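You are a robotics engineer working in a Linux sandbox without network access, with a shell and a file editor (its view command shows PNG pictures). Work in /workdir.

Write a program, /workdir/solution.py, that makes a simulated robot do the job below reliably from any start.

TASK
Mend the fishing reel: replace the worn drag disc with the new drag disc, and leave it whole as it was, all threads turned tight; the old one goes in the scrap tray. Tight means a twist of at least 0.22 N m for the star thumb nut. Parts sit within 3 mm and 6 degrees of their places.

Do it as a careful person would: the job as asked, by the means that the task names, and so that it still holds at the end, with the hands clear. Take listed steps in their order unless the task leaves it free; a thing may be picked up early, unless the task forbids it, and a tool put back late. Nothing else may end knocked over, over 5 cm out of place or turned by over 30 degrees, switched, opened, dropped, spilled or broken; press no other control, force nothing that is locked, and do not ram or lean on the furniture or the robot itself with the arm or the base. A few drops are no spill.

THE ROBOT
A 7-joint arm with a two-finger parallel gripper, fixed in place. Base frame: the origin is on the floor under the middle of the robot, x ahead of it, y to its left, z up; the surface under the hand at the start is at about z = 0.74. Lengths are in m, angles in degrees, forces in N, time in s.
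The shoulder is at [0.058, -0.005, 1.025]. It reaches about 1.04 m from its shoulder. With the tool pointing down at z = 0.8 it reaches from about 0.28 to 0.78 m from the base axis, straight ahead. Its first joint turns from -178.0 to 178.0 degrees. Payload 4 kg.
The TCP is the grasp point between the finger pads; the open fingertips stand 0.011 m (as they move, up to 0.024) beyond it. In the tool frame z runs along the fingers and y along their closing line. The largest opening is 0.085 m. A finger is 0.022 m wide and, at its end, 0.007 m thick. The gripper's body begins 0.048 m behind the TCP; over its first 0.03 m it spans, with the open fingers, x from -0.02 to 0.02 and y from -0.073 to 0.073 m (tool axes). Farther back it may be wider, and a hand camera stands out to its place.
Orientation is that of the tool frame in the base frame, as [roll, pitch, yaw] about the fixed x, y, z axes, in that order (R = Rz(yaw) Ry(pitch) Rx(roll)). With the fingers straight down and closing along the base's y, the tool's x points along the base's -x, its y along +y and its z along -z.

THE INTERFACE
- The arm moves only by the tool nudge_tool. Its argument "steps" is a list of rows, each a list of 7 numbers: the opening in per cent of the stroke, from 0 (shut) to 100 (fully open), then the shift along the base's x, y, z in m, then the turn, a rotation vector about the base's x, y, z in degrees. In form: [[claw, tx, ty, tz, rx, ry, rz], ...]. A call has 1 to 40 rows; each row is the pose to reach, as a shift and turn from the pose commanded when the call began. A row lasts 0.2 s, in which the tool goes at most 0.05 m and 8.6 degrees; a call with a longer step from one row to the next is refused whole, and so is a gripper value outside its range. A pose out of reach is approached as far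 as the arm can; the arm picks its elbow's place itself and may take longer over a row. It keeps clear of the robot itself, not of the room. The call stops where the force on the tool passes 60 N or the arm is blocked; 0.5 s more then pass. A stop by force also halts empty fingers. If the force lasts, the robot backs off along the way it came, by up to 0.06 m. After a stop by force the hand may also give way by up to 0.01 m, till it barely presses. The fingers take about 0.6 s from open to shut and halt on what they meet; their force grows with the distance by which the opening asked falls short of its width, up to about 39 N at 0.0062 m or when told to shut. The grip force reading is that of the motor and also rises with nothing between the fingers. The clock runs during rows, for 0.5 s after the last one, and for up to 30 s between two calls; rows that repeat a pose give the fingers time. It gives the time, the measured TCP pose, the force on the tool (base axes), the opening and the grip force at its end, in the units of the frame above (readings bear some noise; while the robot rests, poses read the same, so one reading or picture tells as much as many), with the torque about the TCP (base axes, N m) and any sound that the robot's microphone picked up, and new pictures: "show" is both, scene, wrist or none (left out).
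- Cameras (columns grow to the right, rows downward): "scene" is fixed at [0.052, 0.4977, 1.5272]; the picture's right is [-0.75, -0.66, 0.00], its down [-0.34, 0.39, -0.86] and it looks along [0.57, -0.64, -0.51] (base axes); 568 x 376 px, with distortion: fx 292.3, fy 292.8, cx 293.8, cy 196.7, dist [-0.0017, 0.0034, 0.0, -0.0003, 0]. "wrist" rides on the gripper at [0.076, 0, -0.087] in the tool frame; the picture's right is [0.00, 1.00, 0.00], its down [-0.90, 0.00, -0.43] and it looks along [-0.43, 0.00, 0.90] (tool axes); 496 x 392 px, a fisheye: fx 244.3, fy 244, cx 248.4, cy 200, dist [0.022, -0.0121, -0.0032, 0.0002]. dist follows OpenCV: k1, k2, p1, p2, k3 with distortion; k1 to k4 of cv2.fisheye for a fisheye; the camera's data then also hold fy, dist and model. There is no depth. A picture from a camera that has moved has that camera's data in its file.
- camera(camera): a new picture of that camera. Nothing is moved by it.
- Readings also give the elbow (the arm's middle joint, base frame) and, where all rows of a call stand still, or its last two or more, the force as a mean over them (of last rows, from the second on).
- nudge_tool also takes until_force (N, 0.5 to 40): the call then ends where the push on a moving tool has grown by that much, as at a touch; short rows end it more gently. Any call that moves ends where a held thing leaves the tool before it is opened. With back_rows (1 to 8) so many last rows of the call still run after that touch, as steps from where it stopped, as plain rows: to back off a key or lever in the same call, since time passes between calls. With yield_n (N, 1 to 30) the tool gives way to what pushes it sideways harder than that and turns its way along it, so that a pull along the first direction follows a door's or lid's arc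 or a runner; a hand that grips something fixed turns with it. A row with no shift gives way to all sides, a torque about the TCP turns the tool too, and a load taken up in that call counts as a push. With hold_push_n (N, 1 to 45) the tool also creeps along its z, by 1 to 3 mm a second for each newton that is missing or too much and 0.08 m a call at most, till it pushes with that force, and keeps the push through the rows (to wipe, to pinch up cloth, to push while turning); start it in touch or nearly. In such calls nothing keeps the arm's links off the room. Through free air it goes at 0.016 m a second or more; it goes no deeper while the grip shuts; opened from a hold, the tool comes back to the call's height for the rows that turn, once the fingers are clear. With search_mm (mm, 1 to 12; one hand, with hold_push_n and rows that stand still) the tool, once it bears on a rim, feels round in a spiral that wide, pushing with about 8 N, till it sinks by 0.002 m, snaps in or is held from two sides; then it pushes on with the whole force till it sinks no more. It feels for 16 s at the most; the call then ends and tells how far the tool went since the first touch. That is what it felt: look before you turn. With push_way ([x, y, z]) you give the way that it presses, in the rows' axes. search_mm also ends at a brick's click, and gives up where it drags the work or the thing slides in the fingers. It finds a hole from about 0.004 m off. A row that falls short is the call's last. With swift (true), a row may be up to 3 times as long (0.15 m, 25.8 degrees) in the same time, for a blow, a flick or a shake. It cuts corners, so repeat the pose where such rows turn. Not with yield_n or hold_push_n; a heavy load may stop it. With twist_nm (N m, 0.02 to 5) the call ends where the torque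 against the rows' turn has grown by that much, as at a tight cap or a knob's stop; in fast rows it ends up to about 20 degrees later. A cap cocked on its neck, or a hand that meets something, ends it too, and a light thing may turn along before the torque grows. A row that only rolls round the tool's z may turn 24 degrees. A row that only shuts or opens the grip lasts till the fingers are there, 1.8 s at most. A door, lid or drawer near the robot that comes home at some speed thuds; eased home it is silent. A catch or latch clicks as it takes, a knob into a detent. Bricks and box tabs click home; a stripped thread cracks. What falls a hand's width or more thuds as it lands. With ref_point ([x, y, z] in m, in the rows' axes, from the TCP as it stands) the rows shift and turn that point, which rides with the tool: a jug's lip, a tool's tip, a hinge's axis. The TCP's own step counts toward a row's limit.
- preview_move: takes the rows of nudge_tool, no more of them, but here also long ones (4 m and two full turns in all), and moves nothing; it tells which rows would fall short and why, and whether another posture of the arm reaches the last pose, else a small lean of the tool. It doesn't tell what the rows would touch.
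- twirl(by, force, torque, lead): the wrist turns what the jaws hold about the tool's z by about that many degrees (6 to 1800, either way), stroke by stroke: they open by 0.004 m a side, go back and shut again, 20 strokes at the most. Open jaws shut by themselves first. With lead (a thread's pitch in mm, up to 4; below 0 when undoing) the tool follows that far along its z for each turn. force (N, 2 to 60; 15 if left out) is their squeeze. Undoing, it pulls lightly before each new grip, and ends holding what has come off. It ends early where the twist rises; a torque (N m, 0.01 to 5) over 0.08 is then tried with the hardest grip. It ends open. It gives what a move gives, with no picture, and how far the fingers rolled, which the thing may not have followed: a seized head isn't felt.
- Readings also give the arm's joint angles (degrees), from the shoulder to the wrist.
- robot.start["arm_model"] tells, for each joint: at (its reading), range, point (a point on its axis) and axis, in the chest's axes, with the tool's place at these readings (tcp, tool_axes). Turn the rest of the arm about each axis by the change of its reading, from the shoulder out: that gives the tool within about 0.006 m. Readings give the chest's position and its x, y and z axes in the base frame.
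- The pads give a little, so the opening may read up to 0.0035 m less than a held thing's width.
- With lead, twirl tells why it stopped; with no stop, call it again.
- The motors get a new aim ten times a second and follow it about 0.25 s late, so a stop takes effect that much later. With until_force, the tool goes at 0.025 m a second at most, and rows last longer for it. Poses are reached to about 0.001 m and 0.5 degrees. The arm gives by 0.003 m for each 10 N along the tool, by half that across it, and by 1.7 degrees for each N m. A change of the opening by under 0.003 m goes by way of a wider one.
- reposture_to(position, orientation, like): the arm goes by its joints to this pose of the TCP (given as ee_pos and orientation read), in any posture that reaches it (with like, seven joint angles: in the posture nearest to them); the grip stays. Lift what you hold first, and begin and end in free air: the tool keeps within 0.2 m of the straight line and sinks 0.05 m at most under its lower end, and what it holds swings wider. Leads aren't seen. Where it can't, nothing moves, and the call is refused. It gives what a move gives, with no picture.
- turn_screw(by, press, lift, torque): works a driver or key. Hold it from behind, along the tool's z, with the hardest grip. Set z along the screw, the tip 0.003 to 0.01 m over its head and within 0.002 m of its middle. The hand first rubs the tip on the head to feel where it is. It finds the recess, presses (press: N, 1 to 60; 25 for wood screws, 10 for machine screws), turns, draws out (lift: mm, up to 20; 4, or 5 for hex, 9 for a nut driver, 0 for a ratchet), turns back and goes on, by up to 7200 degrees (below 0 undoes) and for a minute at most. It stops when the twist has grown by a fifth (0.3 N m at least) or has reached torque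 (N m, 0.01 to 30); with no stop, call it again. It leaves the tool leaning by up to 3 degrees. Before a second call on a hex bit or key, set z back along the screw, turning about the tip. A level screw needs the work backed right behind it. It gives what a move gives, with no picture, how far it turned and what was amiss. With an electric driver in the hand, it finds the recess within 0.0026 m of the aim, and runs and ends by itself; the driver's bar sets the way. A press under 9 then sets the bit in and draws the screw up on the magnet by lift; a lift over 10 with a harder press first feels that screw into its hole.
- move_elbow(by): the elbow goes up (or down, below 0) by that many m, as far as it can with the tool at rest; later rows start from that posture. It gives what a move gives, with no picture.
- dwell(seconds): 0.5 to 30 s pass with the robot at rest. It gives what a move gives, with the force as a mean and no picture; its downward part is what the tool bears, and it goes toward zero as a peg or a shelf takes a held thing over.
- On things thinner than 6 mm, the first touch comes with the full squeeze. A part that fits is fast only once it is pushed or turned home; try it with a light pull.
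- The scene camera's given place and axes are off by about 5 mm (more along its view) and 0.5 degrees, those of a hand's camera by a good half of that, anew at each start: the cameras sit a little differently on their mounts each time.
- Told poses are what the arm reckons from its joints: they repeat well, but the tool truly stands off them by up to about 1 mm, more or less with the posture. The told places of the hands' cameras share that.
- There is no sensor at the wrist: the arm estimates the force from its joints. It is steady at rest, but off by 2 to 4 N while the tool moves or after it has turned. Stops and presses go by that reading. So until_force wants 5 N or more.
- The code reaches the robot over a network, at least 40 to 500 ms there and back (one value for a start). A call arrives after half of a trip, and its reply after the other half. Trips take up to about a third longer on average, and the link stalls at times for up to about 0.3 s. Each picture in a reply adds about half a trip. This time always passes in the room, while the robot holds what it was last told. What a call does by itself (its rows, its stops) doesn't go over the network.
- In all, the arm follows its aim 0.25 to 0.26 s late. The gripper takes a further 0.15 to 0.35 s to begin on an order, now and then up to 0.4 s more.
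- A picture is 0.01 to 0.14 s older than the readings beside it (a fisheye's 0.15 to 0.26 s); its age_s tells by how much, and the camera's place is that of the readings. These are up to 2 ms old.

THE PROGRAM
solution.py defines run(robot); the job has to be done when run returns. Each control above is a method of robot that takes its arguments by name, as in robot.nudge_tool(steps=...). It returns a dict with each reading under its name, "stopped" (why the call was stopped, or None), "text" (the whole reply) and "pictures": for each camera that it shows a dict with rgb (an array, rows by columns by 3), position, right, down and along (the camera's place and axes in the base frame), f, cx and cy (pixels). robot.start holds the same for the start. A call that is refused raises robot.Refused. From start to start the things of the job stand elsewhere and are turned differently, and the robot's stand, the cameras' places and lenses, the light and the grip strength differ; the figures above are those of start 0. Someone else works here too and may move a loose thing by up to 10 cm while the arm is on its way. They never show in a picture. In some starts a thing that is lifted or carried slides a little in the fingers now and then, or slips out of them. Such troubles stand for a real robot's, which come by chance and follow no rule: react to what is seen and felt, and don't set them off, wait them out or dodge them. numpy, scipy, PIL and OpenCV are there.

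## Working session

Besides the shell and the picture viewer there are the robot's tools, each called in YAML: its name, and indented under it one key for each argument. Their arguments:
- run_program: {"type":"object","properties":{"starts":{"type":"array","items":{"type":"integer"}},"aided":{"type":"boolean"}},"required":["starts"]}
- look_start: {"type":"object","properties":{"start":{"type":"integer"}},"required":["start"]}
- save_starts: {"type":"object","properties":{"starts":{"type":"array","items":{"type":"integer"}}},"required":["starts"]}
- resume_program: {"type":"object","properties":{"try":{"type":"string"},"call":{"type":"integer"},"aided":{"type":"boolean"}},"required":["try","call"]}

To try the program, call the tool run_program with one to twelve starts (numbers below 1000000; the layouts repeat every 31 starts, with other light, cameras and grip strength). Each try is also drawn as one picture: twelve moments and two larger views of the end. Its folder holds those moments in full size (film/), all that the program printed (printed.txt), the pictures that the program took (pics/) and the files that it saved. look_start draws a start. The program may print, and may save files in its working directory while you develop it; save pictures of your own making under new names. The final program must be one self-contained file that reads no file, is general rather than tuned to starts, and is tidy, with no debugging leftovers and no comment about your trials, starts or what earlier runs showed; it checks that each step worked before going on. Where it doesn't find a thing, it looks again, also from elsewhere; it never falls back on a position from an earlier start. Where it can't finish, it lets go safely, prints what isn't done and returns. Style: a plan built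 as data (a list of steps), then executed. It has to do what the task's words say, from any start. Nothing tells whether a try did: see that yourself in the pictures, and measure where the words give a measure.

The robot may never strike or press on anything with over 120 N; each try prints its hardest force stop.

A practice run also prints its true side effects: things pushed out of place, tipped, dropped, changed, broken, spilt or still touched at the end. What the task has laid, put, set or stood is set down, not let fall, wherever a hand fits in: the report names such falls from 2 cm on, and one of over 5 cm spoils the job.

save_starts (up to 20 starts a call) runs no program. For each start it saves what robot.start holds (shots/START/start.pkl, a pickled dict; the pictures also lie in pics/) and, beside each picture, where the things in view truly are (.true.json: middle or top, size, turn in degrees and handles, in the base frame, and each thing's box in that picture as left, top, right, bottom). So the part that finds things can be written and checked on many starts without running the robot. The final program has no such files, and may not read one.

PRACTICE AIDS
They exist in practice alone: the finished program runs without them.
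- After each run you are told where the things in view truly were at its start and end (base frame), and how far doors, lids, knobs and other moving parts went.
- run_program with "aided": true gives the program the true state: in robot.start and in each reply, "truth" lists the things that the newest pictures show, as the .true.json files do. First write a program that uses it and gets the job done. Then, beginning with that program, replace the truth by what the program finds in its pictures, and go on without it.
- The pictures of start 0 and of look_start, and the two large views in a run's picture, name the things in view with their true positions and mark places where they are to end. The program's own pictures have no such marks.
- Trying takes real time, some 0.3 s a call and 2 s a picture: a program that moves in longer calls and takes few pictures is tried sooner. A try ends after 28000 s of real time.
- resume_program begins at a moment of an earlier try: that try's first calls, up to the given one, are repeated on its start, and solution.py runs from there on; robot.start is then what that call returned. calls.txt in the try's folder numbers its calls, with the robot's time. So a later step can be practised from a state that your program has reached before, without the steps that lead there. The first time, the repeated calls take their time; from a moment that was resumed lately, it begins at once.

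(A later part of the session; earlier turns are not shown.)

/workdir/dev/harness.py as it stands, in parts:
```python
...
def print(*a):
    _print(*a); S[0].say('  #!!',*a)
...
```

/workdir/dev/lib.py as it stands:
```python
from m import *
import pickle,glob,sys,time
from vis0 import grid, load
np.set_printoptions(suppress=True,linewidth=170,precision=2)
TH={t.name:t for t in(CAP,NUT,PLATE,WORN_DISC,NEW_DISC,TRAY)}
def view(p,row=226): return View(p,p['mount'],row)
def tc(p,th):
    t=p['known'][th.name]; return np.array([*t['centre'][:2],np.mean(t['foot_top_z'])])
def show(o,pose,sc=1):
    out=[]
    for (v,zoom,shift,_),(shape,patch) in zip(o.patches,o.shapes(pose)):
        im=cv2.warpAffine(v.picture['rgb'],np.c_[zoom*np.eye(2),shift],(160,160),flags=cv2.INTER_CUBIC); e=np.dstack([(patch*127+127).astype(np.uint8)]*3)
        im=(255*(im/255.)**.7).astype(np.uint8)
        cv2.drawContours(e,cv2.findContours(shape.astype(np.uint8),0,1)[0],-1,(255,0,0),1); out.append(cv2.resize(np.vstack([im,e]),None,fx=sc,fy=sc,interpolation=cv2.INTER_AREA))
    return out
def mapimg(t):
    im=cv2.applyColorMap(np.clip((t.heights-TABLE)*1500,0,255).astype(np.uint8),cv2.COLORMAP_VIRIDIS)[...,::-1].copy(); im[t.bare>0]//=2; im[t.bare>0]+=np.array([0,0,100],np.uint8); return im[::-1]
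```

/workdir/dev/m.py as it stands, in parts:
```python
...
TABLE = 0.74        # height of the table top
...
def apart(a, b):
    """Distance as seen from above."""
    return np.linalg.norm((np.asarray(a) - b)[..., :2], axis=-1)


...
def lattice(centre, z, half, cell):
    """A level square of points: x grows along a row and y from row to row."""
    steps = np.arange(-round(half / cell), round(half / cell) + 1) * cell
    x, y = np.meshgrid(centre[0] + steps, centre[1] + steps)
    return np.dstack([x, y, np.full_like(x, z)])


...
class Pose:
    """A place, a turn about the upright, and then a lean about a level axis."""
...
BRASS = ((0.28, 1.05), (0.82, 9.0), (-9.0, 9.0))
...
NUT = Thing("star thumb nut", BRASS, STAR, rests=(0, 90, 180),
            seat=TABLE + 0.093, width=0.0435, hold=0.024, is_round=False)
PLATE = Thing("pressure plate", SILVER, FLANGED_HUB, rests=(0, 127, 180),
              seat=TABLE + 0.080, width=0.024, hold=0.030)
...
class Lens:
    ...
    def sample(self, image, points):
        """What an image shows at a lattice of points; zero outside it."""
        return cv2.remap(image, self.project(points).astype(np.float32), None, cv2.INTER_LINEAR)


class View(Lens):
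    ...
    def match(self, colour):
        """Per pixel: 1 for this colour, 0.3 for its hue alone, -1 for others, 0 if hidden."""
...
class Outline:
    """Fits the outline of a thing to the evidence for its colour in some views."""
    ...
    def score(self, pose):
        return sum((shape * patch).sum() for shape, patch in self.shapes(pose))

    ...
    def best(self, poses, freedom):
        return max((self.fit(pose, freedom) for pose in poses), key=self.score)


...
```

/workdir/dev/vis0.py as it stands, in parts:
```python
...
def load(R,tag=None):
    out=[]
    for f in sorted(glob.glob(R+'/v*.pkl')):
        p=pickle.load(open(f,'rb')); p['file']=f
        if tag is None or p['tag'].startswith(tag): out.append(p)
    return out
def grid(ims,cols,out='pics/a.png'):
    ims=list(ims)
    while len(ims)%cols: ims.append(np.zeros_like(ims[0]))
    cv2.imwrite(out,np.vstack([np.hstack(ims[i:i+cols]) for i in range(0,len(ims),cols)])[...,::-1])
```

```bash
cd /workdir; L=runs/021_start29/log.txt; n=$(grep -n "fingers missed the star" $L | head -1 | cut -d: -f1); sed -n "$((n-22)),$((n+45))p" $L | grep -v "PIC\|overlap" | cut -c1-230
```

```text
  closed star thumb nut pulled [0.33 0.07 0.  ] 0.0433
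298 hold_square>pick_up [0.4678, 0.2909, 0.7842] [180.0, 0.1, -74.9] F [0.6, -0.5, -0.4] T -0.07 g 0.0433 j 46 44 16 95 -17 43 -96 
299 hold_square>pick_up [0.4684, 0.2907, 0.8953] [180.0, 0.1, -74.8] F [-0.7, -1.9, -1.4] T 0.05 g 0.0433 j 48 35 20 89 -13 59 -99 
300 sight_spindle>travel [0.5767, 0.2505, 0.895] [179.9, -0.1, 45.0] F [0.9, -0.4, -0.2] T 0.03 g 0.0433 j 20 44 -10 71 8 66 14 
     dots 6 [-0.16  0.36]
  # sighted [630.05 304.89 740.  ] 45.1 [1.05 0.89] mount [-1.13 -0.83  4.32  0.24  0.02  0.19  0.02]
302 put_on>travel [0.6294, 0.3053, 0.8945] [179.9, -0.1, 45.0] F [-1.7, -0.5, -0.4] T -0.1 g 0.0433 j 25 54 -10 49 8 77 13 
303 tighten_nut>put_on [0.6295, 0.3054, 0.8854] [179.9, -0.1, 45.0] F [0.3, -0.9, -0.4] T -0.01 g 0.0433 j 25 55 -10 50 8 76 13 
304 put_on>feel [0.63, 0.3044, 0.8673] [179.9, 0.0, 45.0] F [-1.6, -0.8, 1.0] T -0.08 g 0.0433 j 24 56 -9 51 8 74 13 ['stopped in row 18: the force on the tool changed by as much as was ask']
305 put_on>release [0.63, 0.3044, 0.8673] [179.9, 0.0, 45.0] F [-1.4, -0.2, 0.4] T -0.04 g 0.0601 j 24 56 -9 51 8 74 13 
306 put_on>release [0.6296, 0.3048, 0.8877] [179.9, 0.0, 45.0] F [-1.1, -0.4, 0.5] T -0.16 g 0.0601 j 25 54 -10 50 8 76 13 
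307 sight_nut>travel [0.6298, 0.305, 0.8947] [179.9, 0.0, 45.0] F [-0.8, -0.6, -0.5] T -0.04 g 0.0601 j 25 54 -10 49 8 78 13 
308 sight_nut>travel [0.5765, 0.2508, 0.8957] [179.9, -0.1, 45.0] F [-0.4, -0.2, 0.8] T -0.09 g 0.0853 j 20 44 -10 71 8 66 14 
  # confirm d=1.2 star thumb nut at [630.05 306.14 846.  ] tilt 0 err [1.05 1.14 7.  ] true tilt 180 dyaw 0
310 grip_nut>travel [0.6298, 0.3048, 0.8951] [-180.0, 0.1, 108.3] F [1.9, 1.3, 0.2] T -0.09 g 0.0601 j 20 56 -23 48 20 79 71 
311 tighten_nut>grip_nut [0.6302, 0.3044, 0.8629] [-180.0, 0.1, 108.2] F [-0.3, 0.4, -1.1] T 0.09 g 0.0601 j 20 57 -23 51 20 75 70 
312 grip_nut>close_on [0.6301, 0.3049, 0.8663] [179.9, 0.0, 108.3] F [-4.0, -1.7, 3.6] T 0.11 g 0.0204 j 20 57 -23 51 20 75 70 
313 close_on>release [0.6299, 0.3049, 0.8663] [179.8, 0.1, 108.2] F [-1.3, -0.8, -0.9] T 0.13 g 0.0596 j 20 57 -23 51 20 75 70 
314 close_on>release [0.6296, 0.3048, 0.8835] [179.8, 0.1, 108.3] F [-1.2, -0.2, -1.6] T 0.07 g 0.0596 j 20 56 -23 50 20 77 71 
  #!! Trouble in the step 'put the star thumb nut back and turn it tight': the fingers missed the star thumb nut
315 look_from>travel [0.6302, 0.3049, 0.9509] [179.8, 0.1, 108.3] F [-1.8, 0.5, -1.3] T 0.01 g 0.0596 j 21 54 -23 41 19 87 72 
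316 look_from>travel [0.6538, 0.2869, 0.9498] [-179.8, -0.3, 107.8] F [-1.2, -0.4, -1.3] T 0.14 g 0.0853 j 20 57 -23 35 19 90 75 
318 look_from>travel [0.6568, 0.2231, 0.9503] [-179.8, -0.1, 108.3] F [-2.1, -0.7, -1.7] T 0.04 g 0.0853 j 12 53 -24 44 18 86 80 
320 look_from>travel [0.5588, 0.2649, 0.95] [-179.8, -0.1, 108.3] F [-1.9, 0.4, -1.2] T 0.19 g 0.0853 j 15 42 -25 67 17 75 69 
  # found star thumb nut at [630.05 304.89 839.  ] tilt 0 err [0.05 0.89 0.  ] true tilt 180 dyaw 0
322 sight_nut>travel [0.5767, 0.251, 0.8951] [180.0, 0.0, 45.0] F [-0.2, 0.9, 0.2] T 0.11 g 0.0853 j 21 44 -9 71 7 66 14 
  # confirm d=1.1 star thumb nut at [631.05 305.27 839.  ] tilt 0 err [1.05 1.27 0.  ] true tilt 180 dyaw 0
324 grip_nut>travel [0.6301, 0.3053, 0.8953] [-180.0, 0.0, 161.9] F [-2.0, 0.0, -1.7] T 0.28 g 0.0605 j 17 58 -34 48 28 81 121 
325 tighten_nut>grip_nut [0.6302, 0.3044, 0.8565] [-179.9, 0.0, 161.9] F [-0.5, -0.3, 0.7] T -0.01 g 0.0605 j 16 60 -33 51 29 76 120 
326 grip_nut>close_on [0.6301, 0.3045, 0.857] [-179.9, 0.0, 162.4] F [1.4, 0.2, 0.7] T -0.08 g 0.0433 j 16 60 -33 51 29 76 120 
  closed star thumb nut pulled [ 0.17 -0.36  0.5 ] 0.0433
327 tighten_nut [0.6294, 0.3047, 0.8568] [179.9, 0.3, -8.8] F [-4.0, -3.9, 5.7] T -0.18 g 0.0433 j 29 56 3 52 -2 73 -36 
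328 tighten_nut [0.6295, 0.3048, 0.8568] [179.8, -0.2, -17.8] F [-0.9, 0.9, 2.6] T -0.05 g 0.0433 j 30 56 5 52 -4 72 -44 
329 tighten_nut [0.6295, 0.305, 0.8556] [179.9, -0.1, -17.9] F [-0.2, 0.1, -0.7] T -0.02 g 0.0605 j 30 56 5 52 -4 72 -44 
330 tighten_nut>grip_nut [0.6301, 0.3046, 0.8566] [179.7, 0.0, 154.4] F [1.3, 0.5, -2.8] T 0.08 g 0.0605 j 16 59 -32 52 28 75 112 
331 tighten_nut>grip_nut [0.6302, 0.3047, 0.8566] [179.7, 0.1, 162.4] F [-0.3, 0.8, -2.8] T 0.12 g 0.0605 j 16 60 -34 52 30 75 120 
332 grip_nut>close_on [0.6302, 0.3045, 0.8565] [179.8, 0.0, 162.4] F [1.7, 1.4, -2.5] T 0.11 g 0.0433 j 16 60 -34 52 30 75 120 
  closed star thumb nut pulled [ 0.27 -0.33  0.  ] 0.0433
333 tighten_nut [0.6297, 0.3046, 0.8565] [-180.0, 0.1, -8.8] F [-5.1, -3.9, 3.9] T -0.16 g 0.0433 j 29 56 2 52 -2 72 -36 
334 tighten_nut [0.6296, 0.3049, 0.8565] [179.9, 0.3, -17.8] F [-1.8, -3.4, 0.9] T 0.18 g 0.0433 j 30 56 4 52 -4 73 -44 
335 tighten_nut [0.6303, 0.305, 0.8553] [-179.8, -0.1, -17.8] F [0.4, -0.6, 0.1] T 0.06 g 0.0605 j 30 55 4 53 -3 72 -44 
336 tighten_nut>grip_nut [0.6304, 0.3047, 0.8565] [179.8, 0.1, 154.4] F [1.8, 1.5, -3.8] T 0.17 g 0.0605 j 17 59 -31 52 27 75 113 
337 tighten_nut>grip_nut [0.6302, 0.3052, 0.8565] [179.7, 0.1, 162.2] F [2.9, 0.4, -2.5] T 0.25 g 0.0605 j 16 59 -33 52 29 75 120 
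338 grip_nut>close_on [0.6297, 0.3048, 0.8566] [179.9, 0.0, 162.2] F [3.1, -0.2, -2.9] T 0.25 g 0.0433 j 16 59 -33 52 29 75 120 
  closed star thumb nut pulled [-0.3  -0.19  0.1 ] 0.0433
339 tighten_nut [0.6296, 0.3048, 0.8566] [-180.0, -0.3, -8.9] F [-2.9, -0.6, 5.4] T -0.18 g 0.0433 j 29 55 1 53 -1 72 -36 
340 tighten_nut [0.6296, 0.3049, 0.8565] [-179.8, -0.2, -17.6] F [-0.8, -0.7, 3.0] T -0.06 g 0.0433 j 29 55 3 53 -3 72 -44 
341 tighten_nut [0.6303, 0.3053, 0.8555] [-179.8, -0.3, -17.7] F [-0.3, -0.2, -0.5] T 0.0 g 0.0605 j 29 55 3 53 -3 72 -44 
342 tighten_nut>grip_nut [0.6299, 0.3054, 0.8566] [-179.8, 0.0, 154.7] F [1.4, 0.7, -2.3] T 0.17 g 0.0605 j 17 59 -32 51 28 76 113 
343 tighten_nut>grip_nut [0.6301, 0.3049, 0.8564] [-179.9, 0.1, 162.6] F [0.7, 1.0, -2.5] T 0.08 g 0.0605 j 16 60 -33 51 29 76 120 
344 grip_nut>close_on [0.63, 0.3048, 0.8563] [-179.8, -0.1, 162.6] F [1.2, 0.0, -2.6] T 0.18 g 0.0433 j 16 60 -33 51 29 76 120 
  closed star thumb nut pulled [-0.02 -0.1  -0.2 ] 0.0433
345 tighten_nut [0.6296, 0.3048, 0.8564] [-180.0, 0.3, -8.9] F [-3.3, -3.4, 5.0] T -0.21 g 0.0433 j 29 56 2 52 -2 72 -36 
346 tighten_nut [0.6297, 0.3049, 0.8564] [-179.9, 0.2, -17.5] F [-3.6, -1.4, 2.1] T -0.09 g 0.0433 j 29 56 3 52 -3 72 -44 
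347 tighten_nut [0.6296, 0.305, 0.8565] [-179.8, 0.1, -17.4] F [0.1, 0.2, 0.4] T 0.04 g 0.0605 j 29 55 3 53 -3 72 -44 
348 tighten_nut>grip_nut [0.6302, 0.3053, 0.8558] [179.9, 0.0, 154.8] F [2.1, 1.8, -2.3] T 0.16 g 0.0605 j 16 59 -32 52 28 75 113 
349 tighten_nut>grip_nut [0.6303, 0.3043, 0.8565] [179.9, -0.1, 162.3] F [2.6, 2.2, -2.5] T 0.17 g 0.0605 j 16 60 -33 52 29 76 120 
350 grip_nut>close_on [0.6295, 0.3052, 0.8564] [-179.9, -0.1, 162.3] F [0.9, 1.0, -1.8] T 0.05 g 0.0433 j 16 60 -33 51 29 76 120 
```

```bash
cd /workdir; for r in 29 28 15 20 22 24; do echo == $r; grep "  # found\|#!!\|False\|untwist\|best" runs/021_start$r/log.txt | sed -n '/found new/,$p'| tail -n +2| cut -c1-150 | head -40; done
```

```text
== 29
     best 4715 [473.75 272.   746.  ] [0. 0.]
  # found star thumb nut at [473.75 272.   746.  ] tilt 0 err [0.75 0.   0.  ] true tilt 0 dyaw 1
  #!! FAKE star thumb nut
  # grasp star thumb nut [479.74 265.88 764.43 134.4   28.58  27.99] pitch 140 False 0.016
  #!! fake failed the star thumb nut slipped out of the fingers
  #!! FAKE pressure plate
  #!! fake failed there is no room to grip the pressure plate
     best 8370 [761.  124.1 744.5] [0. 0.]
  # found worn drag disc at [761.  124.1 744.5] tilt 0 err [ 3.   0.1 -4. ] true tilt 0 dyaw -30
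     best 8204 [584.87 143.88 746.5 ] [0. 0.]
  # found pressure plate at [584.87 143.88 746.5 ] tilt 0 err [-0.13 -0.12  0.  ] true tilt 0 dyaw -30
     best 4750 [468.4  290.65 746.  ] [0. 0.]
  # found star thumb nut at [468.4  290.65 746.  ] tilt 0 err [0.4  0.65 0.  ] true tilt 180 dyaw 0
  #!! Trouble in the step 'put the star thumb nut back and turn it tight': the fingers missed the star thumb nut
  # found star thumb nut at [630.05 304.89 839.  ] tilt 0 err [0.05 0.89 0.  ] true tilt 180 dyaw 0
  #!! Trouble in the step 'put the star thumb nut back and turn it tight': the nut did not become tight
  #!! Trouble in the step 'put the star thumb nut back and turn it tight': the nut did not become tight
  #!! Trouble in the step 'put the star thumb nut back and turn it tight': the nut did not become tight
  #!! Not done: put the star thumb nut back and turn it tight; put the spindle cap back and press it home; take the hand away
  #!! cpu 32 calls 769 clock 1907.3
== 28
  #!! Trouble in the step 'unscrew the star thumb nut and set it aside': the star thumb nut slipped out of the fingers
     best 5683 [616.82 264.95 746.  ] [0. 0.]
     best 5937 [616.57 264.32 752.  ] [  40.33 -182.61]
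  # found star thumb nut at [616.82 264.95 746.  ] tilt 0 err [0.82 1.95 0.  ] true tilt 0 dyaw 1
  #!! FAKE star thumb nut
  # grasp star thumb nut [619.15 264.25 766.37 163.3    5.75  19.16] pitch 160 False 0.016
     best 2502 [482.87 201.13 762.52] [-77.94 -45.  ]
  # found star thumb nut at [482.87 201.13 762.52] tilt 90 err [ 0.87  0.13 -0.48] true tilt 90 dyaw -30
  #!! FAKE pressure plate
  #!! fake failed there is no room to grip the pressure plate
  #!! Trouble in the step 'put the new drag disc on': the new drag disc slipped out of the fingers
     best 9815 [448.07 351.93 744.5 ] [0. 0.]
  # found new drag disc at [448.07 351.93 744.5 ] tilt 0 err [1.07 0.93 0.  ] true tilt 0 dyaw 13
     best 7260 [417.25 474.62 746.5 ] [0. 0.]
  # found pressure plate at [417.25 474.62 746.5 ] tilt 0 err [-0.75  0.62  0.  ] true tilt 0 dyaw -30
  # grasp star thumb nut [486.69 213.57 778.82 305.47 -32.63  14.66] pitch 70 False 0.016
     best 5520 [370.87 330.5  746.  ] [0. 0.]
  # found star thumb nut at [370.87 330.5  746.  ] tilt 0 err [0.87 0.5  0.  ] true tilt 0 dyaw 0
  #!! TWIST [0.35, 0.35, 0.64] 0.47 0.71 0.0433 0.833
  #!! The reel is mended, and the worn disc lies in the scrap tray.
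  #!! cpu 36 calls 473 clock 990.6
== 15
     best 5343 [399.5  248.25 746.  ] [0. 0.]
  # found star thumb nut at [399.5  248.25 746.  ] tilt 0 err [-0.5  -0.75  0.  ] true tilt 0 dyaw 0
  #!! FAKE star thumb nut
  # grasp star thumb nut [393.39 254.25 764.43 315.51 -28.03 -28.53] pitch 140 False 0.016
     best 4997 [391.62 268.   746.  ] [180.   0.]
  # found star thumb nut at [391.62 268.   746.  ] tilt 180 err [-1.38  0.    0.  ] true tilt 180 dyaw 24
  #!! FAKE pressure plate
  #!! fake failed there is no room to grip the pressure plate
     best 7773 [478.62 520.37 746.5 ] [0. 0.]
  # found pressure plate at [478.62 520.37 746.5 ] tilt 0 err [-1.37 -0.63  0.  ] true tilt 0 dyaw 30
  # grasp star thumb nut [393.04 274.64 764.53 257.99 -39.12   8.32] pitch 140 False 0.016
     best 5136 [385.63 266.75 746.  ] [0. 0.]
  # found star thumb nut at [385.63 266.75 746.  ] tilt 0 err [-1.37 -0.25  0.  ] true tilt 0 dyaw -1
  #!! TWIST [0.42, 0.53, 0.49] 0.64 0.76 0.0436 0.833
  #!! The reel is mended, and the worn disc lies in the scrap tray.
  #!! cpu 29 calls 436 clock 1002.1
== 20
  #!! FAKE star thumb nut
  # grasp star thumb nut [623.68 226.32 764.43 134.97  28.3   28.27] pitch 140 False 0.016
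  #!! fake failed the star thumb nut slipped out of the fingers
  #!! FAKE pressure plate
  #!! fake failed there is no room to grip the pressure plate
     best 8195 [361.38 423.   746.5 ] [0. 0.]
  # found pressure plate at [361.38 423.   746.5 ] tilt 0 err [-1.62  0.    0.  ] true tilt 0 dyaw -30
     best 5387 [621.18 232.67 746.  ] [0. 0.]
  # found star thumb nut at [621.18 232.67 746.  ] tilt 0 err [-0.82  1.67  0.  ] true tilt 0 dyaw 0
  #!! Trouble in the step 'put the star thumb nut back and turn it tight': the star thumb nut slipped out of the fingers
     best 5535 [580.52 265.7  746.  ] [0. 0.]
  # found star thumb nut at [580.52 265.7  746.  ] tilt 0 err [-0.48  1.7   0.  ] true tilt 0 dyaw -1
  #!! TWIST [0.62, 0.44, 0.52] 0.61 0.76 0.0435 0.833
  #!! The reel is mended, and the worn disc lies in the scrap tray.
  #!! cpu 29 calls 426 clock 972.2
== 22
     best 5543 [416.12 457.12 746.  ] [0. 0.]
  # found star thumb nut at [416.12 457.12 746.  ] tilt 0 err [ 1.12 -0.88  0.  ] true tilt 0 dyaw 1
  #!! FAKE star thumb nut
  # grasp star thumb nut [410.24 463.35 764.43 313.37 -29.08 -27.47] pitch 140 False 0.016
     best 4966 [333.88 282.   746.  ] [180.   0.]
  # found star thumb nut at [333.88 282.   746.  ] tilt 180 err [ 0.88 -1.    0.  ] true tilt 180 dyaw -25
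  #!! Trouble in the step 'lift the pressure plate off and set it aside': the pressure plate slipped out of the fingers
     best 10585 [416.05 500.5  746.5 ] [180.   0.]
  # found pressure plate at [416.05 500.5  746.5 ] tilt 180 err [ 0.05 -0.5   0.  ] true tilt 180 dyaw 11
  #!! FAKE pressure plate
  #!! fake failed the pressure plate is not where it should be
     best 10534 [416.05 500.38 746.5 ] [180.   0.]
  # found pressure plate at [416.05 500.38 746.5 ] tilt 180 err [ 0.05 -0.62  0.  ] true tilt 180 dyaw 11
  # grasp pressure plate [407.29 509.14 765.77 315.   -28.28 -28.28] pitch 140 False 0.016
  #!! Trouble in the step 'put the pressure plate back': the pressure plate slipped out of the fingers
     best 10623 [402.85 507.52 746.5 ] [180.   0.]
  # found pressure plate at [402.85 507.52 746.5 ] tilt 180 err [ 0.85 -1.48  0.  ] true tilt 180 dyaw -16
  # grasp pressure plate [394.09 516.29 765.77 315.   -28.28 -28.28] pitch 140 False 0.016
     best 8193 [389.5  357.62 746.5 ] [0. 0.]
  # found pressure plate at [389.5  357.62 746.5 ] tilt 0 err [ 0.5  -1.38  0.  ] true tilt 0 dyaw 28
  # grasp star thumb nut [338.83 286.64 764.53 223.13 -27.35  29.19] pitch 140 False 0.016
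  #!! Trouble in the step 'put the star thumb nut back and turn it tight': the star thumb nut slipped out of the fingers
     best 5360 [382.45 305.67 746.  ] [0. 0.]
  # found star thumb nut at [382.45 305.67 746.  ] tilt 0 err [ 0.45 -1.33  0.  ] true tilt 180 dyaw 0
  #!! Trouble in the step 'put the star thumb nut back and turn it tight': the fingers missed the star thumb nut
     best 4567 [614.22 556.84 763.08] [-68.94  57.85]
  # found star thumb nut at [614.22 556.84 763.08] tilt 90 err [ 56.22 181.84 -75.92] true tilt 180 dyaw -1
  #!! Trouble in the step 'put the star thumb nut back and turn it tight': there is no room to grip the star thumb nut
     best 4761 [613.72 556.84 763.15] [-68.94  57.85]
  # found star thumb nut at [613.72 556.84 763.15] tilt 90 err [ 55.72 181.84 -75.85] true tilt 180 dyaw -1
  #!! Trouble in the step 'put the star thumb nut back and turn it tight': there is no room to grip the star thumb nut
  #!! Not done: put the star thumb nut back and turn it tight; put the spindle cap back and press it home; take the hand away
  #!! cpu 41 calls 385 clock 705.4
== 24
     best 5387 [ 413.12 -110.75  746.  ] [0. 0.]
  # found star thumb nut at [ 413.12 -110.75  746.  ] tilt 0 err [0.12 0.25 0.  ] true tilt 0 dyaw 0
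  #!! FAKE star thumb nut
  # grasp star thumb nut [ 417.33 -118.21  764.43  119.4    34.85   19.64] pitch 140 False 0.016
  #!! fake failed the arm did not arrive (out of reach)
  #!! Trouble in the step 'lift the pressure plate off and set it aside': the fingers met something on their way to the pressure plate
  #!! Trouble in the step 'lift the pressure plate off and set it aside': the arm did not arrive (out of reach)
  #!! Trouble in the step 'lift the pressure plate off and set it aside': the arm did not arrive (out of reach)
  #!! Trouble in the step 'lift the pressure plate off and set it aside': the arm did not arrive (out of reach)
  #!! Not done: lift the pressure plate off and set it aside; f; lay the worn drag disc in the scrap tray; put the new drag disc on; put the pressure 
  #!! cpu 14 calls 232 clock 423.9
```

```bash
cd /workdir; for r in 29 20 22; do L=runs/021_start$r/log.txt; echo == $r; grep -B7 "nut slipped\|plate slipped" $L | grep -v "PIC\|overlap" | cut -c1-250; done; L=runs/021_start24/log.txt; sed -n '1,12p' $L | cut -c1-200; grep -A22 "FAKE star" $L | cut -c1-250
```

```text
== 29
  closed star thumb nut pulled [-0.38 -0.34  0.02] 0.0433
189 fake_flip>pick_up [0.4797, 0.2656, 0.7841] [-180.0, 39.9, -45.7] F [-0.5, -1.4, -0.9] T -0.17 g 0.0433 j 6 59 -13 79 -25 67 -45 
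190 fake_flip>pick_up [0.4797, 0.2657, 0.8952] [-180.0, 39.8, -45.7] F [1.0, -0.1, 0.1] T 0.19 g 0.0433 j 6 49 -13 76 -25 78 -51 
191 park>travel [0.4736, 0.2719, 0.896] [-179.9, 0.1, -75.5] F [1.9, -0.7, 0.7] T -0.15 g 0.0433 j 39 33 9 90 -6 57 -103 
193 park>travel [0.4678, 0.2918, 0.8945] [-179.2, -70.0, -76.5] F [5.2, -2.7, -0.2] T -0.91 g 0.0433 j 70 72 28 52 26 105 -128 
194 park>set_down [0.4679, 0.2919, 0.7783] [179.5, -69.9, -75.3] F [6.0, -2.7, -1.2] T -0.95 g 0.0 j 68 84 27 46 22 102 -134 ['stopped in row 6: the held thing left the tool; the commanded pose is ']
  #!! fake failed the star thumb nut slipped out of the fingers
== 20
168 pick_up>travel [0.6326, 0.2172, 0.8956] [-179.8, 39.9, -44.9] F [-4.4, 1.4, -0.7] T -0.54 g 0.0624 j 8 73 14 20 -45 113 -54 
169 fake_flip>pick_up [0.6323, 0.2169, 0.7796] [-179.8, 39.9, -44.9] F [-3.2, 2.3, -2.5] T -0.32 g 0.0624 j 9 80 17 27 -46 103 -46 
170 fake_flip>pick_up [0.6239, 0.2267, 0.7645] [-179.8, 39.9, -44.8] F [2.8, 1.2, 0.8] T 0.16 g 0.0624 j 11 79 17 31 -46 100 -44 
171 pick_up>close_on [0.6244, 0.2264, 0.7643] [179.9, 39.9, -45.0] F [1.9, -0.3, 0.4] T 0.14 g 0.0432 j 11 79 17 31 -46 100 -44 
  closed star thumb nut pulled [-0.43 -0.57  0.19] 0.0432
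172 fake_flip>pick_up [0.6235, 0.2262, 0.7849] [179.9, 39.9, -45.0] F [-2.0, -0.7, 1.1] T -0.37 g 0.0432 j 11 77 17 31 -46 101 -45 
173 fake_flip>pick_up [0.6243, 0.2263, 0.8877] [-179.8, 39.6, -45.0] F [-0.4, 0.2, 2.2] T -0.17 g 0.0 j 10 70 16 27 -45 109 -52 ['stopped in row 6: the held thing left the tool; the commanded pose is ']
  #!! fake failed the star thumb nut slipped out of the fingers
--
269 hold_square>pick_up [0.6209, 0.2333, 0.7843] [-179.9, 0.1, 71.4] F [-1.3, -0.1, -0.6] T 0.08 g 0.0591 j 26 55 8 68 -8 57 54 
270 hold_square>pick_up [0.621, 0.2333, 0.7635] [-179.9, 0.1, 71.4] F [0.0, 0.5, 1.0] T 0.05 g 0.0591 j 26 57 7 69 -8 55 54 
271 pick_up>close_on [0.6214, 0.2335, 0.7642] [180.0, 0.1, 71.4] F [-0.2, 0.0, -0.4] T 0.05 g 0.0432 j 26 57 7 69 -8 55 54 
  closed star thumb nut pulled [-0.42  0.23  0.2 ] 0.0432
272 hold_square>pick_up [0.6211, 0.2338, 0.7846] [179.9, 0.0, 71.4] F [-0.1, -1.2, 1.2] T -0.16 g 0.0432 j 26 55 7 68 -7 57 54 
273 hold_square>pick_up [0.6214, 0.2332, 0.8952] [180.0, 0.0, 71.4] F [1.8, 0.0, -0.1] T -0.16 g 0.0432 j 26 48 7 62 -6 71 52 
274 sight_spindle>travel [0.5044, 0.3217, 0.895] [179.6, -0.1, 44.8] F [0.3, 0.3, 1.5] T -0.18 g 0.0 j 44 40 14 78 -10 63 16 ['heard: thud', 'stopped in row 7: the held thing left the tool; the commanded pose is ']
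  #!! Trouble in the step 'put the star thumb nut back and turn it tight': the star thumb nut slipped out of the fingers
== 22
195 set_aside>pick_up [0.5596, 0.3742, 0.8701] [-180.0, 0.0, 45.2] F [2.4, 2.5, 5.1] T -0.04 g 0.04 j 50 54 32 60 -26 73 24 
196 set_aside>pick_up [0.5594, 0.3744, 0.8501] [-180.0, 0.0, 45.2] F [0.8, -0.3, 1.1] T -0.04 g 0.04 j 50 55 31 61 -27 71 24 
197 pick_up>close_on [0.5594, 0.3743, 0.8502] [-180.0, 0.0, 45.2] F [-0.1, 0.1, 0.8] T -0.07 g 0.0239 j 50 55 31 61 -27 71 24 
  # closed pressure plate pulled [-0.25 -0.03  0.2 ] 0.0239
198 set_aside>pick_up [0.5593, 0.3741, 0.8704] [-180.0, -0.1, 45.2] F [-0.3, 0.1, -2.1] T -0.09 g 0.0239 j 50 53 32 60 -26 73 23 
199 set_aside>pick_up [0.5596, 0.3737, 0.8954] [-180.0, 0.0, 45.2] F [1.1, -0.6, -4.9] T -0.12 g 0.0239 j 50 52 32 58 -25 76 22 
200 park>travel [0.4143, 0.4595, 0.8953] [-180.0, 0.0, 45.2] F [0.8, -0.6, -2.0] T 0.01 g 0.0 j 69 46 34 70 -25 70 10 ['stopped in row 8: the held thing left the tool; the commanded pose is ']
  #!! Trouble in the step 'lift the pressure plate off and set it aside': the pressure plate slipped out of the fingers
--
265 pick_up>travel [0.3988, 0.5186, 0.8949] [179.8, 40.1, 134.7] F [-1.1, -3.8, -1.4] T 0.61 g 0.0533 j 80 66 24 38 15 94 67 
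266 hold_square>pick_up [0.3973, 0.5181, 0.7806] [179.8, 40.1, 134.7] F [0.0, -4.7, -2.9] T 0.43 g 0.0533 j 81 74 24 42 13 84 62 
267 hold_square>pick_up [0.4071, 0.5096, 0.7656] [179.8, 40.1, 134.6] F [-2.5, 0.8, 0.8] T 0.1 g 0.0533 j 80 74 24 45 13 81 61 
268 pick_up>close_on [0.4074, 0.5089, 0.7656] [179.8, 40.1, 135.0] F [-2.4, 0.3, 0.1] T 0.2 g 0.0364 j 80 74 24 45 13 80 62 
  # closed pressure plate pulled [ 0.08 -0.09 -0.29] 0.0364
269 hold_square>pick_up [0.4074, 0.5086, 0.7856] [179.8, 40.1, 135.0] F [1.6, 0.1, -0.6] T -0.24 g 0.0364 j 80 72 24 46 14 82 62 
270 hold_square>pick_up [0.4071, 0.5094, 0.8867] [179.6, 40.0, 134.9] F [1.0, 0.2, 0.9] T -0.12 g 0.0 j 80 65 24 43 16 90 67 ['stopped in row 6: the held thing left the tool; the commanded pose is ']
  #!! Trouble in the step 'put the pressure plate back': the pressure plate slipped out of the fingers
--
320 hold_square>pick_up [0.3485, 0.2954, 0.7798] [-179.9, 40.2, 43.3] F [0.4, -1.7, -1.0] T -0.14 g 0.0619 j 57 64 27 69 -19 93 14 
321 hold_square>pick_up [0.3383, 0.2866, 0.7641] [-179.9, 40.2, 43.3] F [1.4, 0.1, 0.7] T -0.21 g 0.0619 j 58 64 27 72 -20 89 15 
322 pick_up>close_on [0.3385, 0.2867, 0.7644] [-179.9, 40.2, 43.3] F [1.6, 0.5, 1.7] T -0.12 g 0.0461 j 58 64 27 72 -20 89 15 
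  closed star thumb nut pulled [ 0.07 -0.27 -0.23] 0.0461
323 hold_square>pick_up [0.3386, 0.2864, 0.7848] [-179.9, 40.2, 43.3] F [0.4, -0.3, -1.3] T 0.18 g 0.0461 j 58 62 27 72 -19 91 14 
324 hold_square>pick_up [0.3387, 0.2864, 0.8956] [-179.9, 40.1, 43.3] F [0.2, -2.1, -1.4] T -0.2 g 0.0461 j 58 53 28 70 -16 102 14 
325 park>travel [0.3897, 0.3368, 0.8951] [173.4, 0.3, -45.7] F [-1.2, -0.7, -1.2] T 0.04 g 0.0 j 77 44 57 89 -36 74 -60 ['stopped in row 18: the held thing left the tool; the commanded pose is']
  #!! Trouble in the step 'put the star thumb nut back and turn it tight': the star thumb nut slipped out of the fingers
1 PIC find_reel
2 find_reel>look_over [0.4922, -0.0139, 1.0815] [-179.9, -0.1, 5.9] F [-1.7, -0.4, 0.0] T -0.03 g 0.0851 j 146 -19 139 81 12 84 -2 
3 find_reel>look_over [0.4938, -0.0174, 1.0798] [-179.9, -0.1, -1.8] F [0.0, 0.2, -1.0] T 0.13 g 0.0851 j 148 -19 142 81 12 83 -8 
4 PIC find_reel>look_over
  # rough [557. -30. 740.] 0.0 [-3.  0.] mount [0. 0. 0. 0. 0. 0. 0.]
5 measure_reel [0.5742, 0.0171, 0.9602] [179.8, -0.2, -110.0] F [0.9, -0.2, -0.7] T -0.01 g 0.0851 j 156 -37 140 80 24 72 -129 
6 PIC measure_reel
7 measure_reel [0.5568, -0.0297, 0.8953] [-179.9, 0.1, -110.0] F [0.8, 0.0, 0.1] T -0.02 g 0.0851 j 150 -39 140 90 27 61 -127 
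8 PIC measure_reel
9 measure_reel [0.5739, 0.0173, 0.895] [-179.9, 0.0, -110.0] F [-1.3, -1.5, -0.7] T 0.05 g 0.0851 j 157 -40 142 87 27 62 -131 
10 PIC measure_reel
11 measure_reel [0.5071, -0.03, 0.96] [179.9, -0.2, 0.0] F [-0.3, -0.1, -0.2] T 0.19 g 0.0851 j 131 -42 106 95 41 75 -32 
  #!! FAKE star thumb nut
  # grasp star thumb nut [ 417.33 -118.21  764.43  119.4    34.85   19.64] pitch 140 False 0.016
184 pick_up>travel [0.3327, -0.1266, 0.8957] [179.8, 0.0, 90.7] F [0.9, 0.0, -1.2] T -0.15 g 0.0851 j 97 -57 78 127 57 79 46 
185 pick_up>travel [0.4238, -0.1295, 0.8951] [180.0, 40.1, -60.8] F [-0.7, 0.2, -0.5] T -0.35 g 0.0624 j 117 -57 126 83 14 88 -52 
186 fake_flip>pick_up [0.4236, -0.1287, 0.7797] [180.0, 40.1, -60.7] F [-0.3, 0.7, 0.4] T -0.19 g 0.0624 j 119 -67 132 85 20 77 -50 
187 fake_flip>pick_up [0.4174, -0.1179, 0.7641] [180.0, 40.1, -60.8] F [-1.6, -1.4, 0.7] T -0.09 g 0.0624 j 119 -68 132 88 21 74 -50 
188 pick_up>close_on [0.4175, -0.1181, 0.7643] [180.0, 40.1, -60.7] F [0.2, -1.9, 0.3] T -0.01 g 0.0461 j 119 -68 132 88 21 74 -50 
  closed star thumb nut pulled [-0.07 -0.2  -0.11] 0.0461
189 fake_flip>pick_up [0.4177, -0.1181, 0.7843] [180.0, 40.1, -60.7] F [-1.1, 1.6, -2.0] T -0.11 g 0.0461 j 119 -66 132 88 19 75 -50 
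190 fake_flip>pick_up [0.4171, -0.1179, 0.8947] [-180.0, 40.0, -60.7] F [-0.5, 1.6, -0.9] T -0.15 g 0.0461 j 117 -55 127 86 13 86 -52 
191 park>travel [0.3971, -0.1101, 0.8951] [-179.9, -0.2, -90.7] F [0.6, 1.6, -0.5] T 0.06 g 0.0461 j 125 -23 136 118 22 48 -92 
192 PIC fake_flip>park
193 park>travel [0.3991, -0.0938, 0.8962] [179.4, -60.9, -90.3] F [-0.5, 2.7, 0.3] T 0.33 g 0.0461 j 175 -50 138 120 68 96 -175 ['out of reach, approached as far as the arm can: row 9 (row 9: joint 1,']
  #!! fake failed the arm did not arrive (out of reach)
  # grasp pressure plate [560.54 -29.9  850.   180.1    0.     0.  ] pitch 0.0 True 0.016
194 pick_up>travel [0.5603, -0.03, 0.895] [-179.9, 0.1, -0.1] F [-0.5, 1.7, -0.6] T -0.04 g 0.0461 j 136 -62 95 90 62 85 -44 
195 set_aside>pick_up [0.5607, -0.0297, 0.8731] [-179.9, 0.0, 0.3] F [-0.4, 1.3, 6.8] T 0.06 g 0.0461 j 136 -64 97 91 64 83 -44 
196 set_aside>pick_up [0.5613, -0.0293, 0.8656] [-179.9, -0.3, 0.4] F [-0.1, -0.8, -0.2] T 0.05 g 0.0461 j 136 -65 98 92 65 82 -44 ['stopped in row 5: the force on the tool changed by as much as was aske']
197 pick_up>release [0.5612, -0.0298, 0.8659] [179.9, 0.0, 0.4] F [2.1, -0.2, -0.9] T 0.02 g 0.0461 j 136 -64 98 92 65 82 -44 
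198 pick_up>release [0.5603, -0.0293, 0.8855] [179.9, 0.1, 0.4] F [-0.5, 0.3, -3.3] T 0.01 g 0.0461 j 136 -63 96 91 63 84 -43 
  #!! Trouble in the step 'lift the pressure plate off and set it aside': the fingers met something on their way to the pressure plate
199 look_from>travel [0.5607, -0.0297, 0.9502] [179.9, 0.1, 0.4] F [-0.1, -0.5, -2.0] T 0.03 g 0.0461 j 136 -58 93 85 58 90 -40 
200 look_from>travel [0.5443, -0.1095, 0.9493] [180.0, 0.0, 0.1] F [0.1, 0.4, -1.1] T 0.03 g 0.0848 j 126 -59 91 86 59 92 -32 ['heard: thud']
```

```bash
cd /workdir; cat > dev/t12.py <<'E'
from lib import *
def triples(R):
    P=[p for p in load(R) if p['tag'].endswith('search>look_from') or p['tag'].endswith('look_round')]
    return [P[i:i+3] for i in range(0,len(P)-2,3)]
ims=[]
if __name__=='__main__':
  for R in sorted(glob.glob('runs/021_*')+glob.glob('runs/017_*')):
    for T in triples(R):
        c=tc(T[1],NUT); vs=[view(p) for p in T]
        if apart(vs[1].eye,c)>0.04 or c[2]>0.75: continue
        tilt=T[1]['known'][NUT.name]['tilt']
        ev=[np.maximum(v.match(BRASS),0) for v in vs]
        lum=[np.maximum(v.rgb[...,0]-v.rgb[...,2],0) for v in vs]
        out=[]
        for maps in (ev,lum):
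            zs=np.arange(0,.016,.0002); sc=[]
            for z in zs:
                pts=lattice(c,TABLE+z,.03,.0005); w=apart(pts,c)>.012
                a=[v.sample(e,pts) for v,e in zip(vs,maps)]
                sc.append((a[0]*a[1]*a[2]*w).sum())
            out.append(round(zs[np.argmax(sc)]*1000,1))
        print(R[-7:],tilt,out)
        o=Outline(NUT,[(v,v.match(BRASS)) for v in vs],c); p=o.best([Pose(c,y,(tilt,0)) for y in(0,20,40)],o.SLIDE)
        if tilt or len(ims)<9: ims+=show(o,p,.85)
  grid(ims,9)
E
python3 dev/t12.py
```

```text
start13 0 [np.float64(9.4), np.float64(11.2)]
start15 0 [np.float64(9.2), np.float64(10.8)]
start15 180 [np.float64(6.4), np.float64(8.2)]
start15 0 [np.float64(9.2), np.float64(10.8)]
start20 0 [np.float64(9.4), np.float64(11.2)]
start20 0 [np.float64(9.6), np.float64(11.2)]
start22 0 [np.float64(8.8), np.float64(10.6)]
start22 180 [np.float64(6.0), np.float64(7.0)]
start22 180 [np.float64(6.8), np.float64(8.4)]
start24 0 [np.float64(8.4), np.float64(10.4)]
start28 0 [np.float64(10.6), np.float64(12.2)]
start28 0 [np.float64(9.8), np.float64(11.8)]
start29 0 [np.float64(10.4), np.float64(11.6)]
start29 180 [np.float64(7.8), np.float64(9.0)]
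```

View /workdir/pics/a.png

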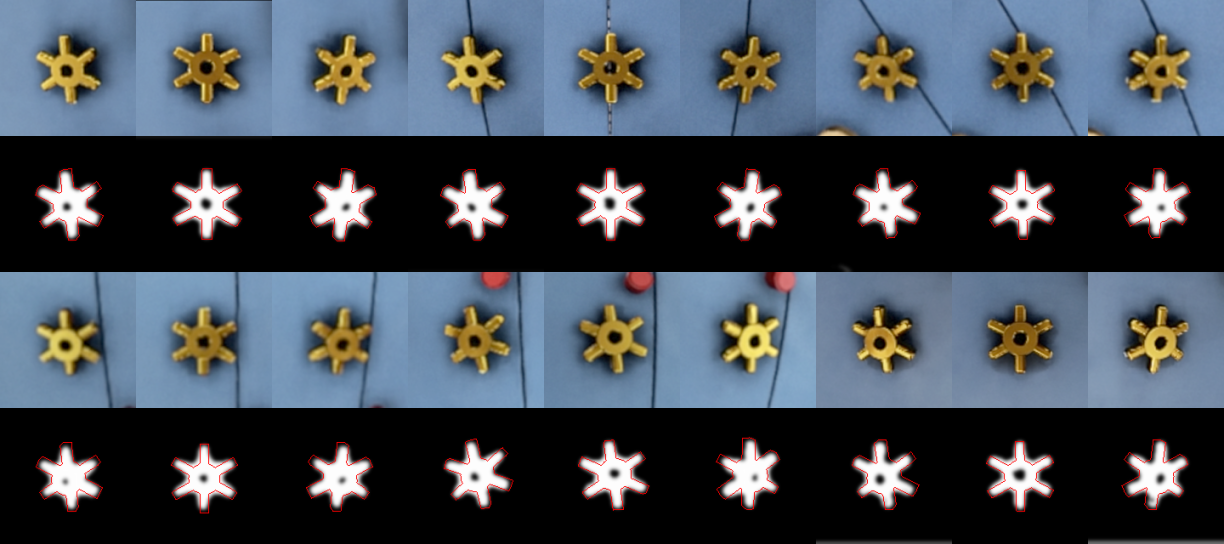

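```bash
cd /workdir; cat > dev/t13.py <<'E'
from t12 import *
def face_height(views, place, inner, outer):
    def agreement(z):
        points = lattice(place, z, outer, 0.0005)
        ring = abs(apart(points, place) - (inner + outer) / 2) < (outer - inner) / 2
        return np.corrcoef([(view.sample(view.rgb, points) @ [1, 0, -1])[ring] for view in views]).sum()
    return max(place[2] + np.arange(-0.006, 0.012, 0.0002), key=agreement)
for R in sorted(glob.glob('runs/021_*')+glob.glob('runs/017_*')):
    for T in triples(R):
      for th in (NUT,PLATE):
        c=tc(T[1],th); vs=[view(p) for p in T]
        if apart(vs[1].eye,c)>0.04 or c[2]>0.75: continue
        tilt=T[1]['known'][th.name]['tilt']
        o=Outline(th,[(v,v.match(th.colour)) for v in vs],c); ps=[o.best([Pose(c,y,(t,0)) for y in(0,20,40)],o.SLIDE) for t in(0,180)]
        c=ps[0].place
        h=[face_height(vs,c,*r)*1000 for r in((0,.008),(.012,.027))]; g=[face_height(vs[::2],c,*r)*1000 for r in((0,.008),(.012,.027))]
        print(R[-7:],th.name,tilt,np.array(h),round(h[0]-h[1],1),np.array(g),round(g[0]-g[1],1),round(o.score(ps[0])/o.score(ps[1]),3))
E
python3 dev/t13.py | sort -k2,2 -s; L=runs/021_start22/log.txt; grep -A70 "fingers missed the star" $L | grep "overlap\|#" | cut -c1-200
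```

```text
_start4 pressure plate 0 [756.9 743.5] 13.4 [755.9 743.9] 12.0 1.105
start15 pressure plate 0 [756.5 743.5] 13.0 [755.7 743.5] 12.2 1.151
start20 pressure plate 0 [758.3 742.7] 15.6 [755.5 742.9] 12.6 1.13
start22 pressure plate 180 [756.3 751.1] 5.2 [754.9 751.3] 3.6 0.823
start22 pressure plate 180 [756.7 751.1] 5.6 [755.3 751.3] 4.0 0.823
start22 pressure plate 180 [757.7 749.7] 8.0 [758.3 748.7] 9.6 0.831
start22 pressure plate 0 [754.9 743.9] 11.0 [755.5 743.7] 11.8 1.105
start28 pressure plate 0 [756.5 743.9] 12.6 [755.1 744.1] 11.0 1.178
start29 pressure plate 0 [755.3 744.1] 11.2 [754.7 744.1] 10.6 1.122
start13 star thumb nut 0 [752.4 751.2] 1.2 [752.8 751.4] 1.4 1.09
start15 star thumb nut 0 [752.2 750.8] 1.4 [752.  750.8] 1.2 1.094
start15 star thumb nut 180 [752.4 748.6] 3.8 [752.2 748.4] 3.8 0.999
start15 star thumb nut 0 [752.6 751. ] 1.6 [752.6 751. ] 1.6 1.046
start20 star thumb nut 0 [752.4 751. ] 1.4 [752.4 751. ] 1.4 1.091
start20 star thumb nut 0 [752.6 751.2] 1.4 [752.4 751. ] 1.4 1.102
start22 star thumb nut 0 [752.2 750.8] 1.4 [752.2 751. ] 1.2 1.073
start22 star thumb nut 180 [752.6 748. ] 4.6 [752.6 747.8] 4.8 0.985
start22 star thumb nut 180 [753.  748.8] 4.2 [753. 749.] 4.0 1.007
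start24 star thumb nut 0 [751.4 750.4] 1.0 [751.4 750.4] 1.0 1.06
start28 star thumb nut 0 [752.8 752.2] 0.6 [752.8 752.2] 0.6 1.131
start28 star thumb nut 0 [753.2 751.8] 1.4 [753.4 751.8] 1.6 1.105
start29 star thumb nut 0 [753.2 751.8] 1.4 [753.2 751.8] 1.4 1.14
start29 star thumb nut 180 [753.4 749.4] 4.0 [753.6 749.4] 4.2 1.047
  #!! Trouble in the step 'put the star thumb nut back and turn it tight': the fingers missed the star thumb nut
     overlap star thumb nut 0.76 [558.97 373.84 835.5 ] 12
     overlap star thumb nut 0.79 [595.1  545.71 803.  ] 40
     overlap star thumb nut 0.78 [614.22 557.34 763.17] 41
     overlap star thumb nut 0.63 [558.1  375.46 839.  ] 15
     overlap star thumb nut 0.45 [725.6  577.46 751.  ] 51
  # found star thumb nut at [614.22 556.84 763.08] tilt 90 err [ 56.22 181.84 -75.92] true tilt 180 dyaw -1
  #!! Trouble in the step 'put the star thumb nut back and turn it tight': there is no room to grip the star thumb nut
     overlap star thumb nut 0.76 [614.72 558.34 761.5 ] 41
     overlap star thumb nut 0.67 [563.47 368.84 822.5 ] 13
     overlap star thumb nut 0.44 [722.6  577.84 751.  ] 52
  # found star thumb nut at [613.72 556.84 763.15] tilt 90 err [ 55.72 181.84 -75.85] true tilt 180 dyaw -1
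  #!! Trouble in the step 'put the star thumb nut back and turn it tight': there is no room to grip the star thumb nut
  #!! Not done: put the star thumb nut back and turn it tight; put the spindle cap back and press it home; take the hand away
  #!! cpu 41 calls 385 clock 705.4
```

```bash
cd /workdir; cat > dev/t14.py <<'E'
from t12 import *
T=triples('runs/021_start22')
ims=[cv2.resize(p['rgb'],None,fx=.85,fy=.85) for t in T[-3:-1] for p in t]
grid(ims,3)
E
python3 dev/t14.py
```

```text
(no output)
```

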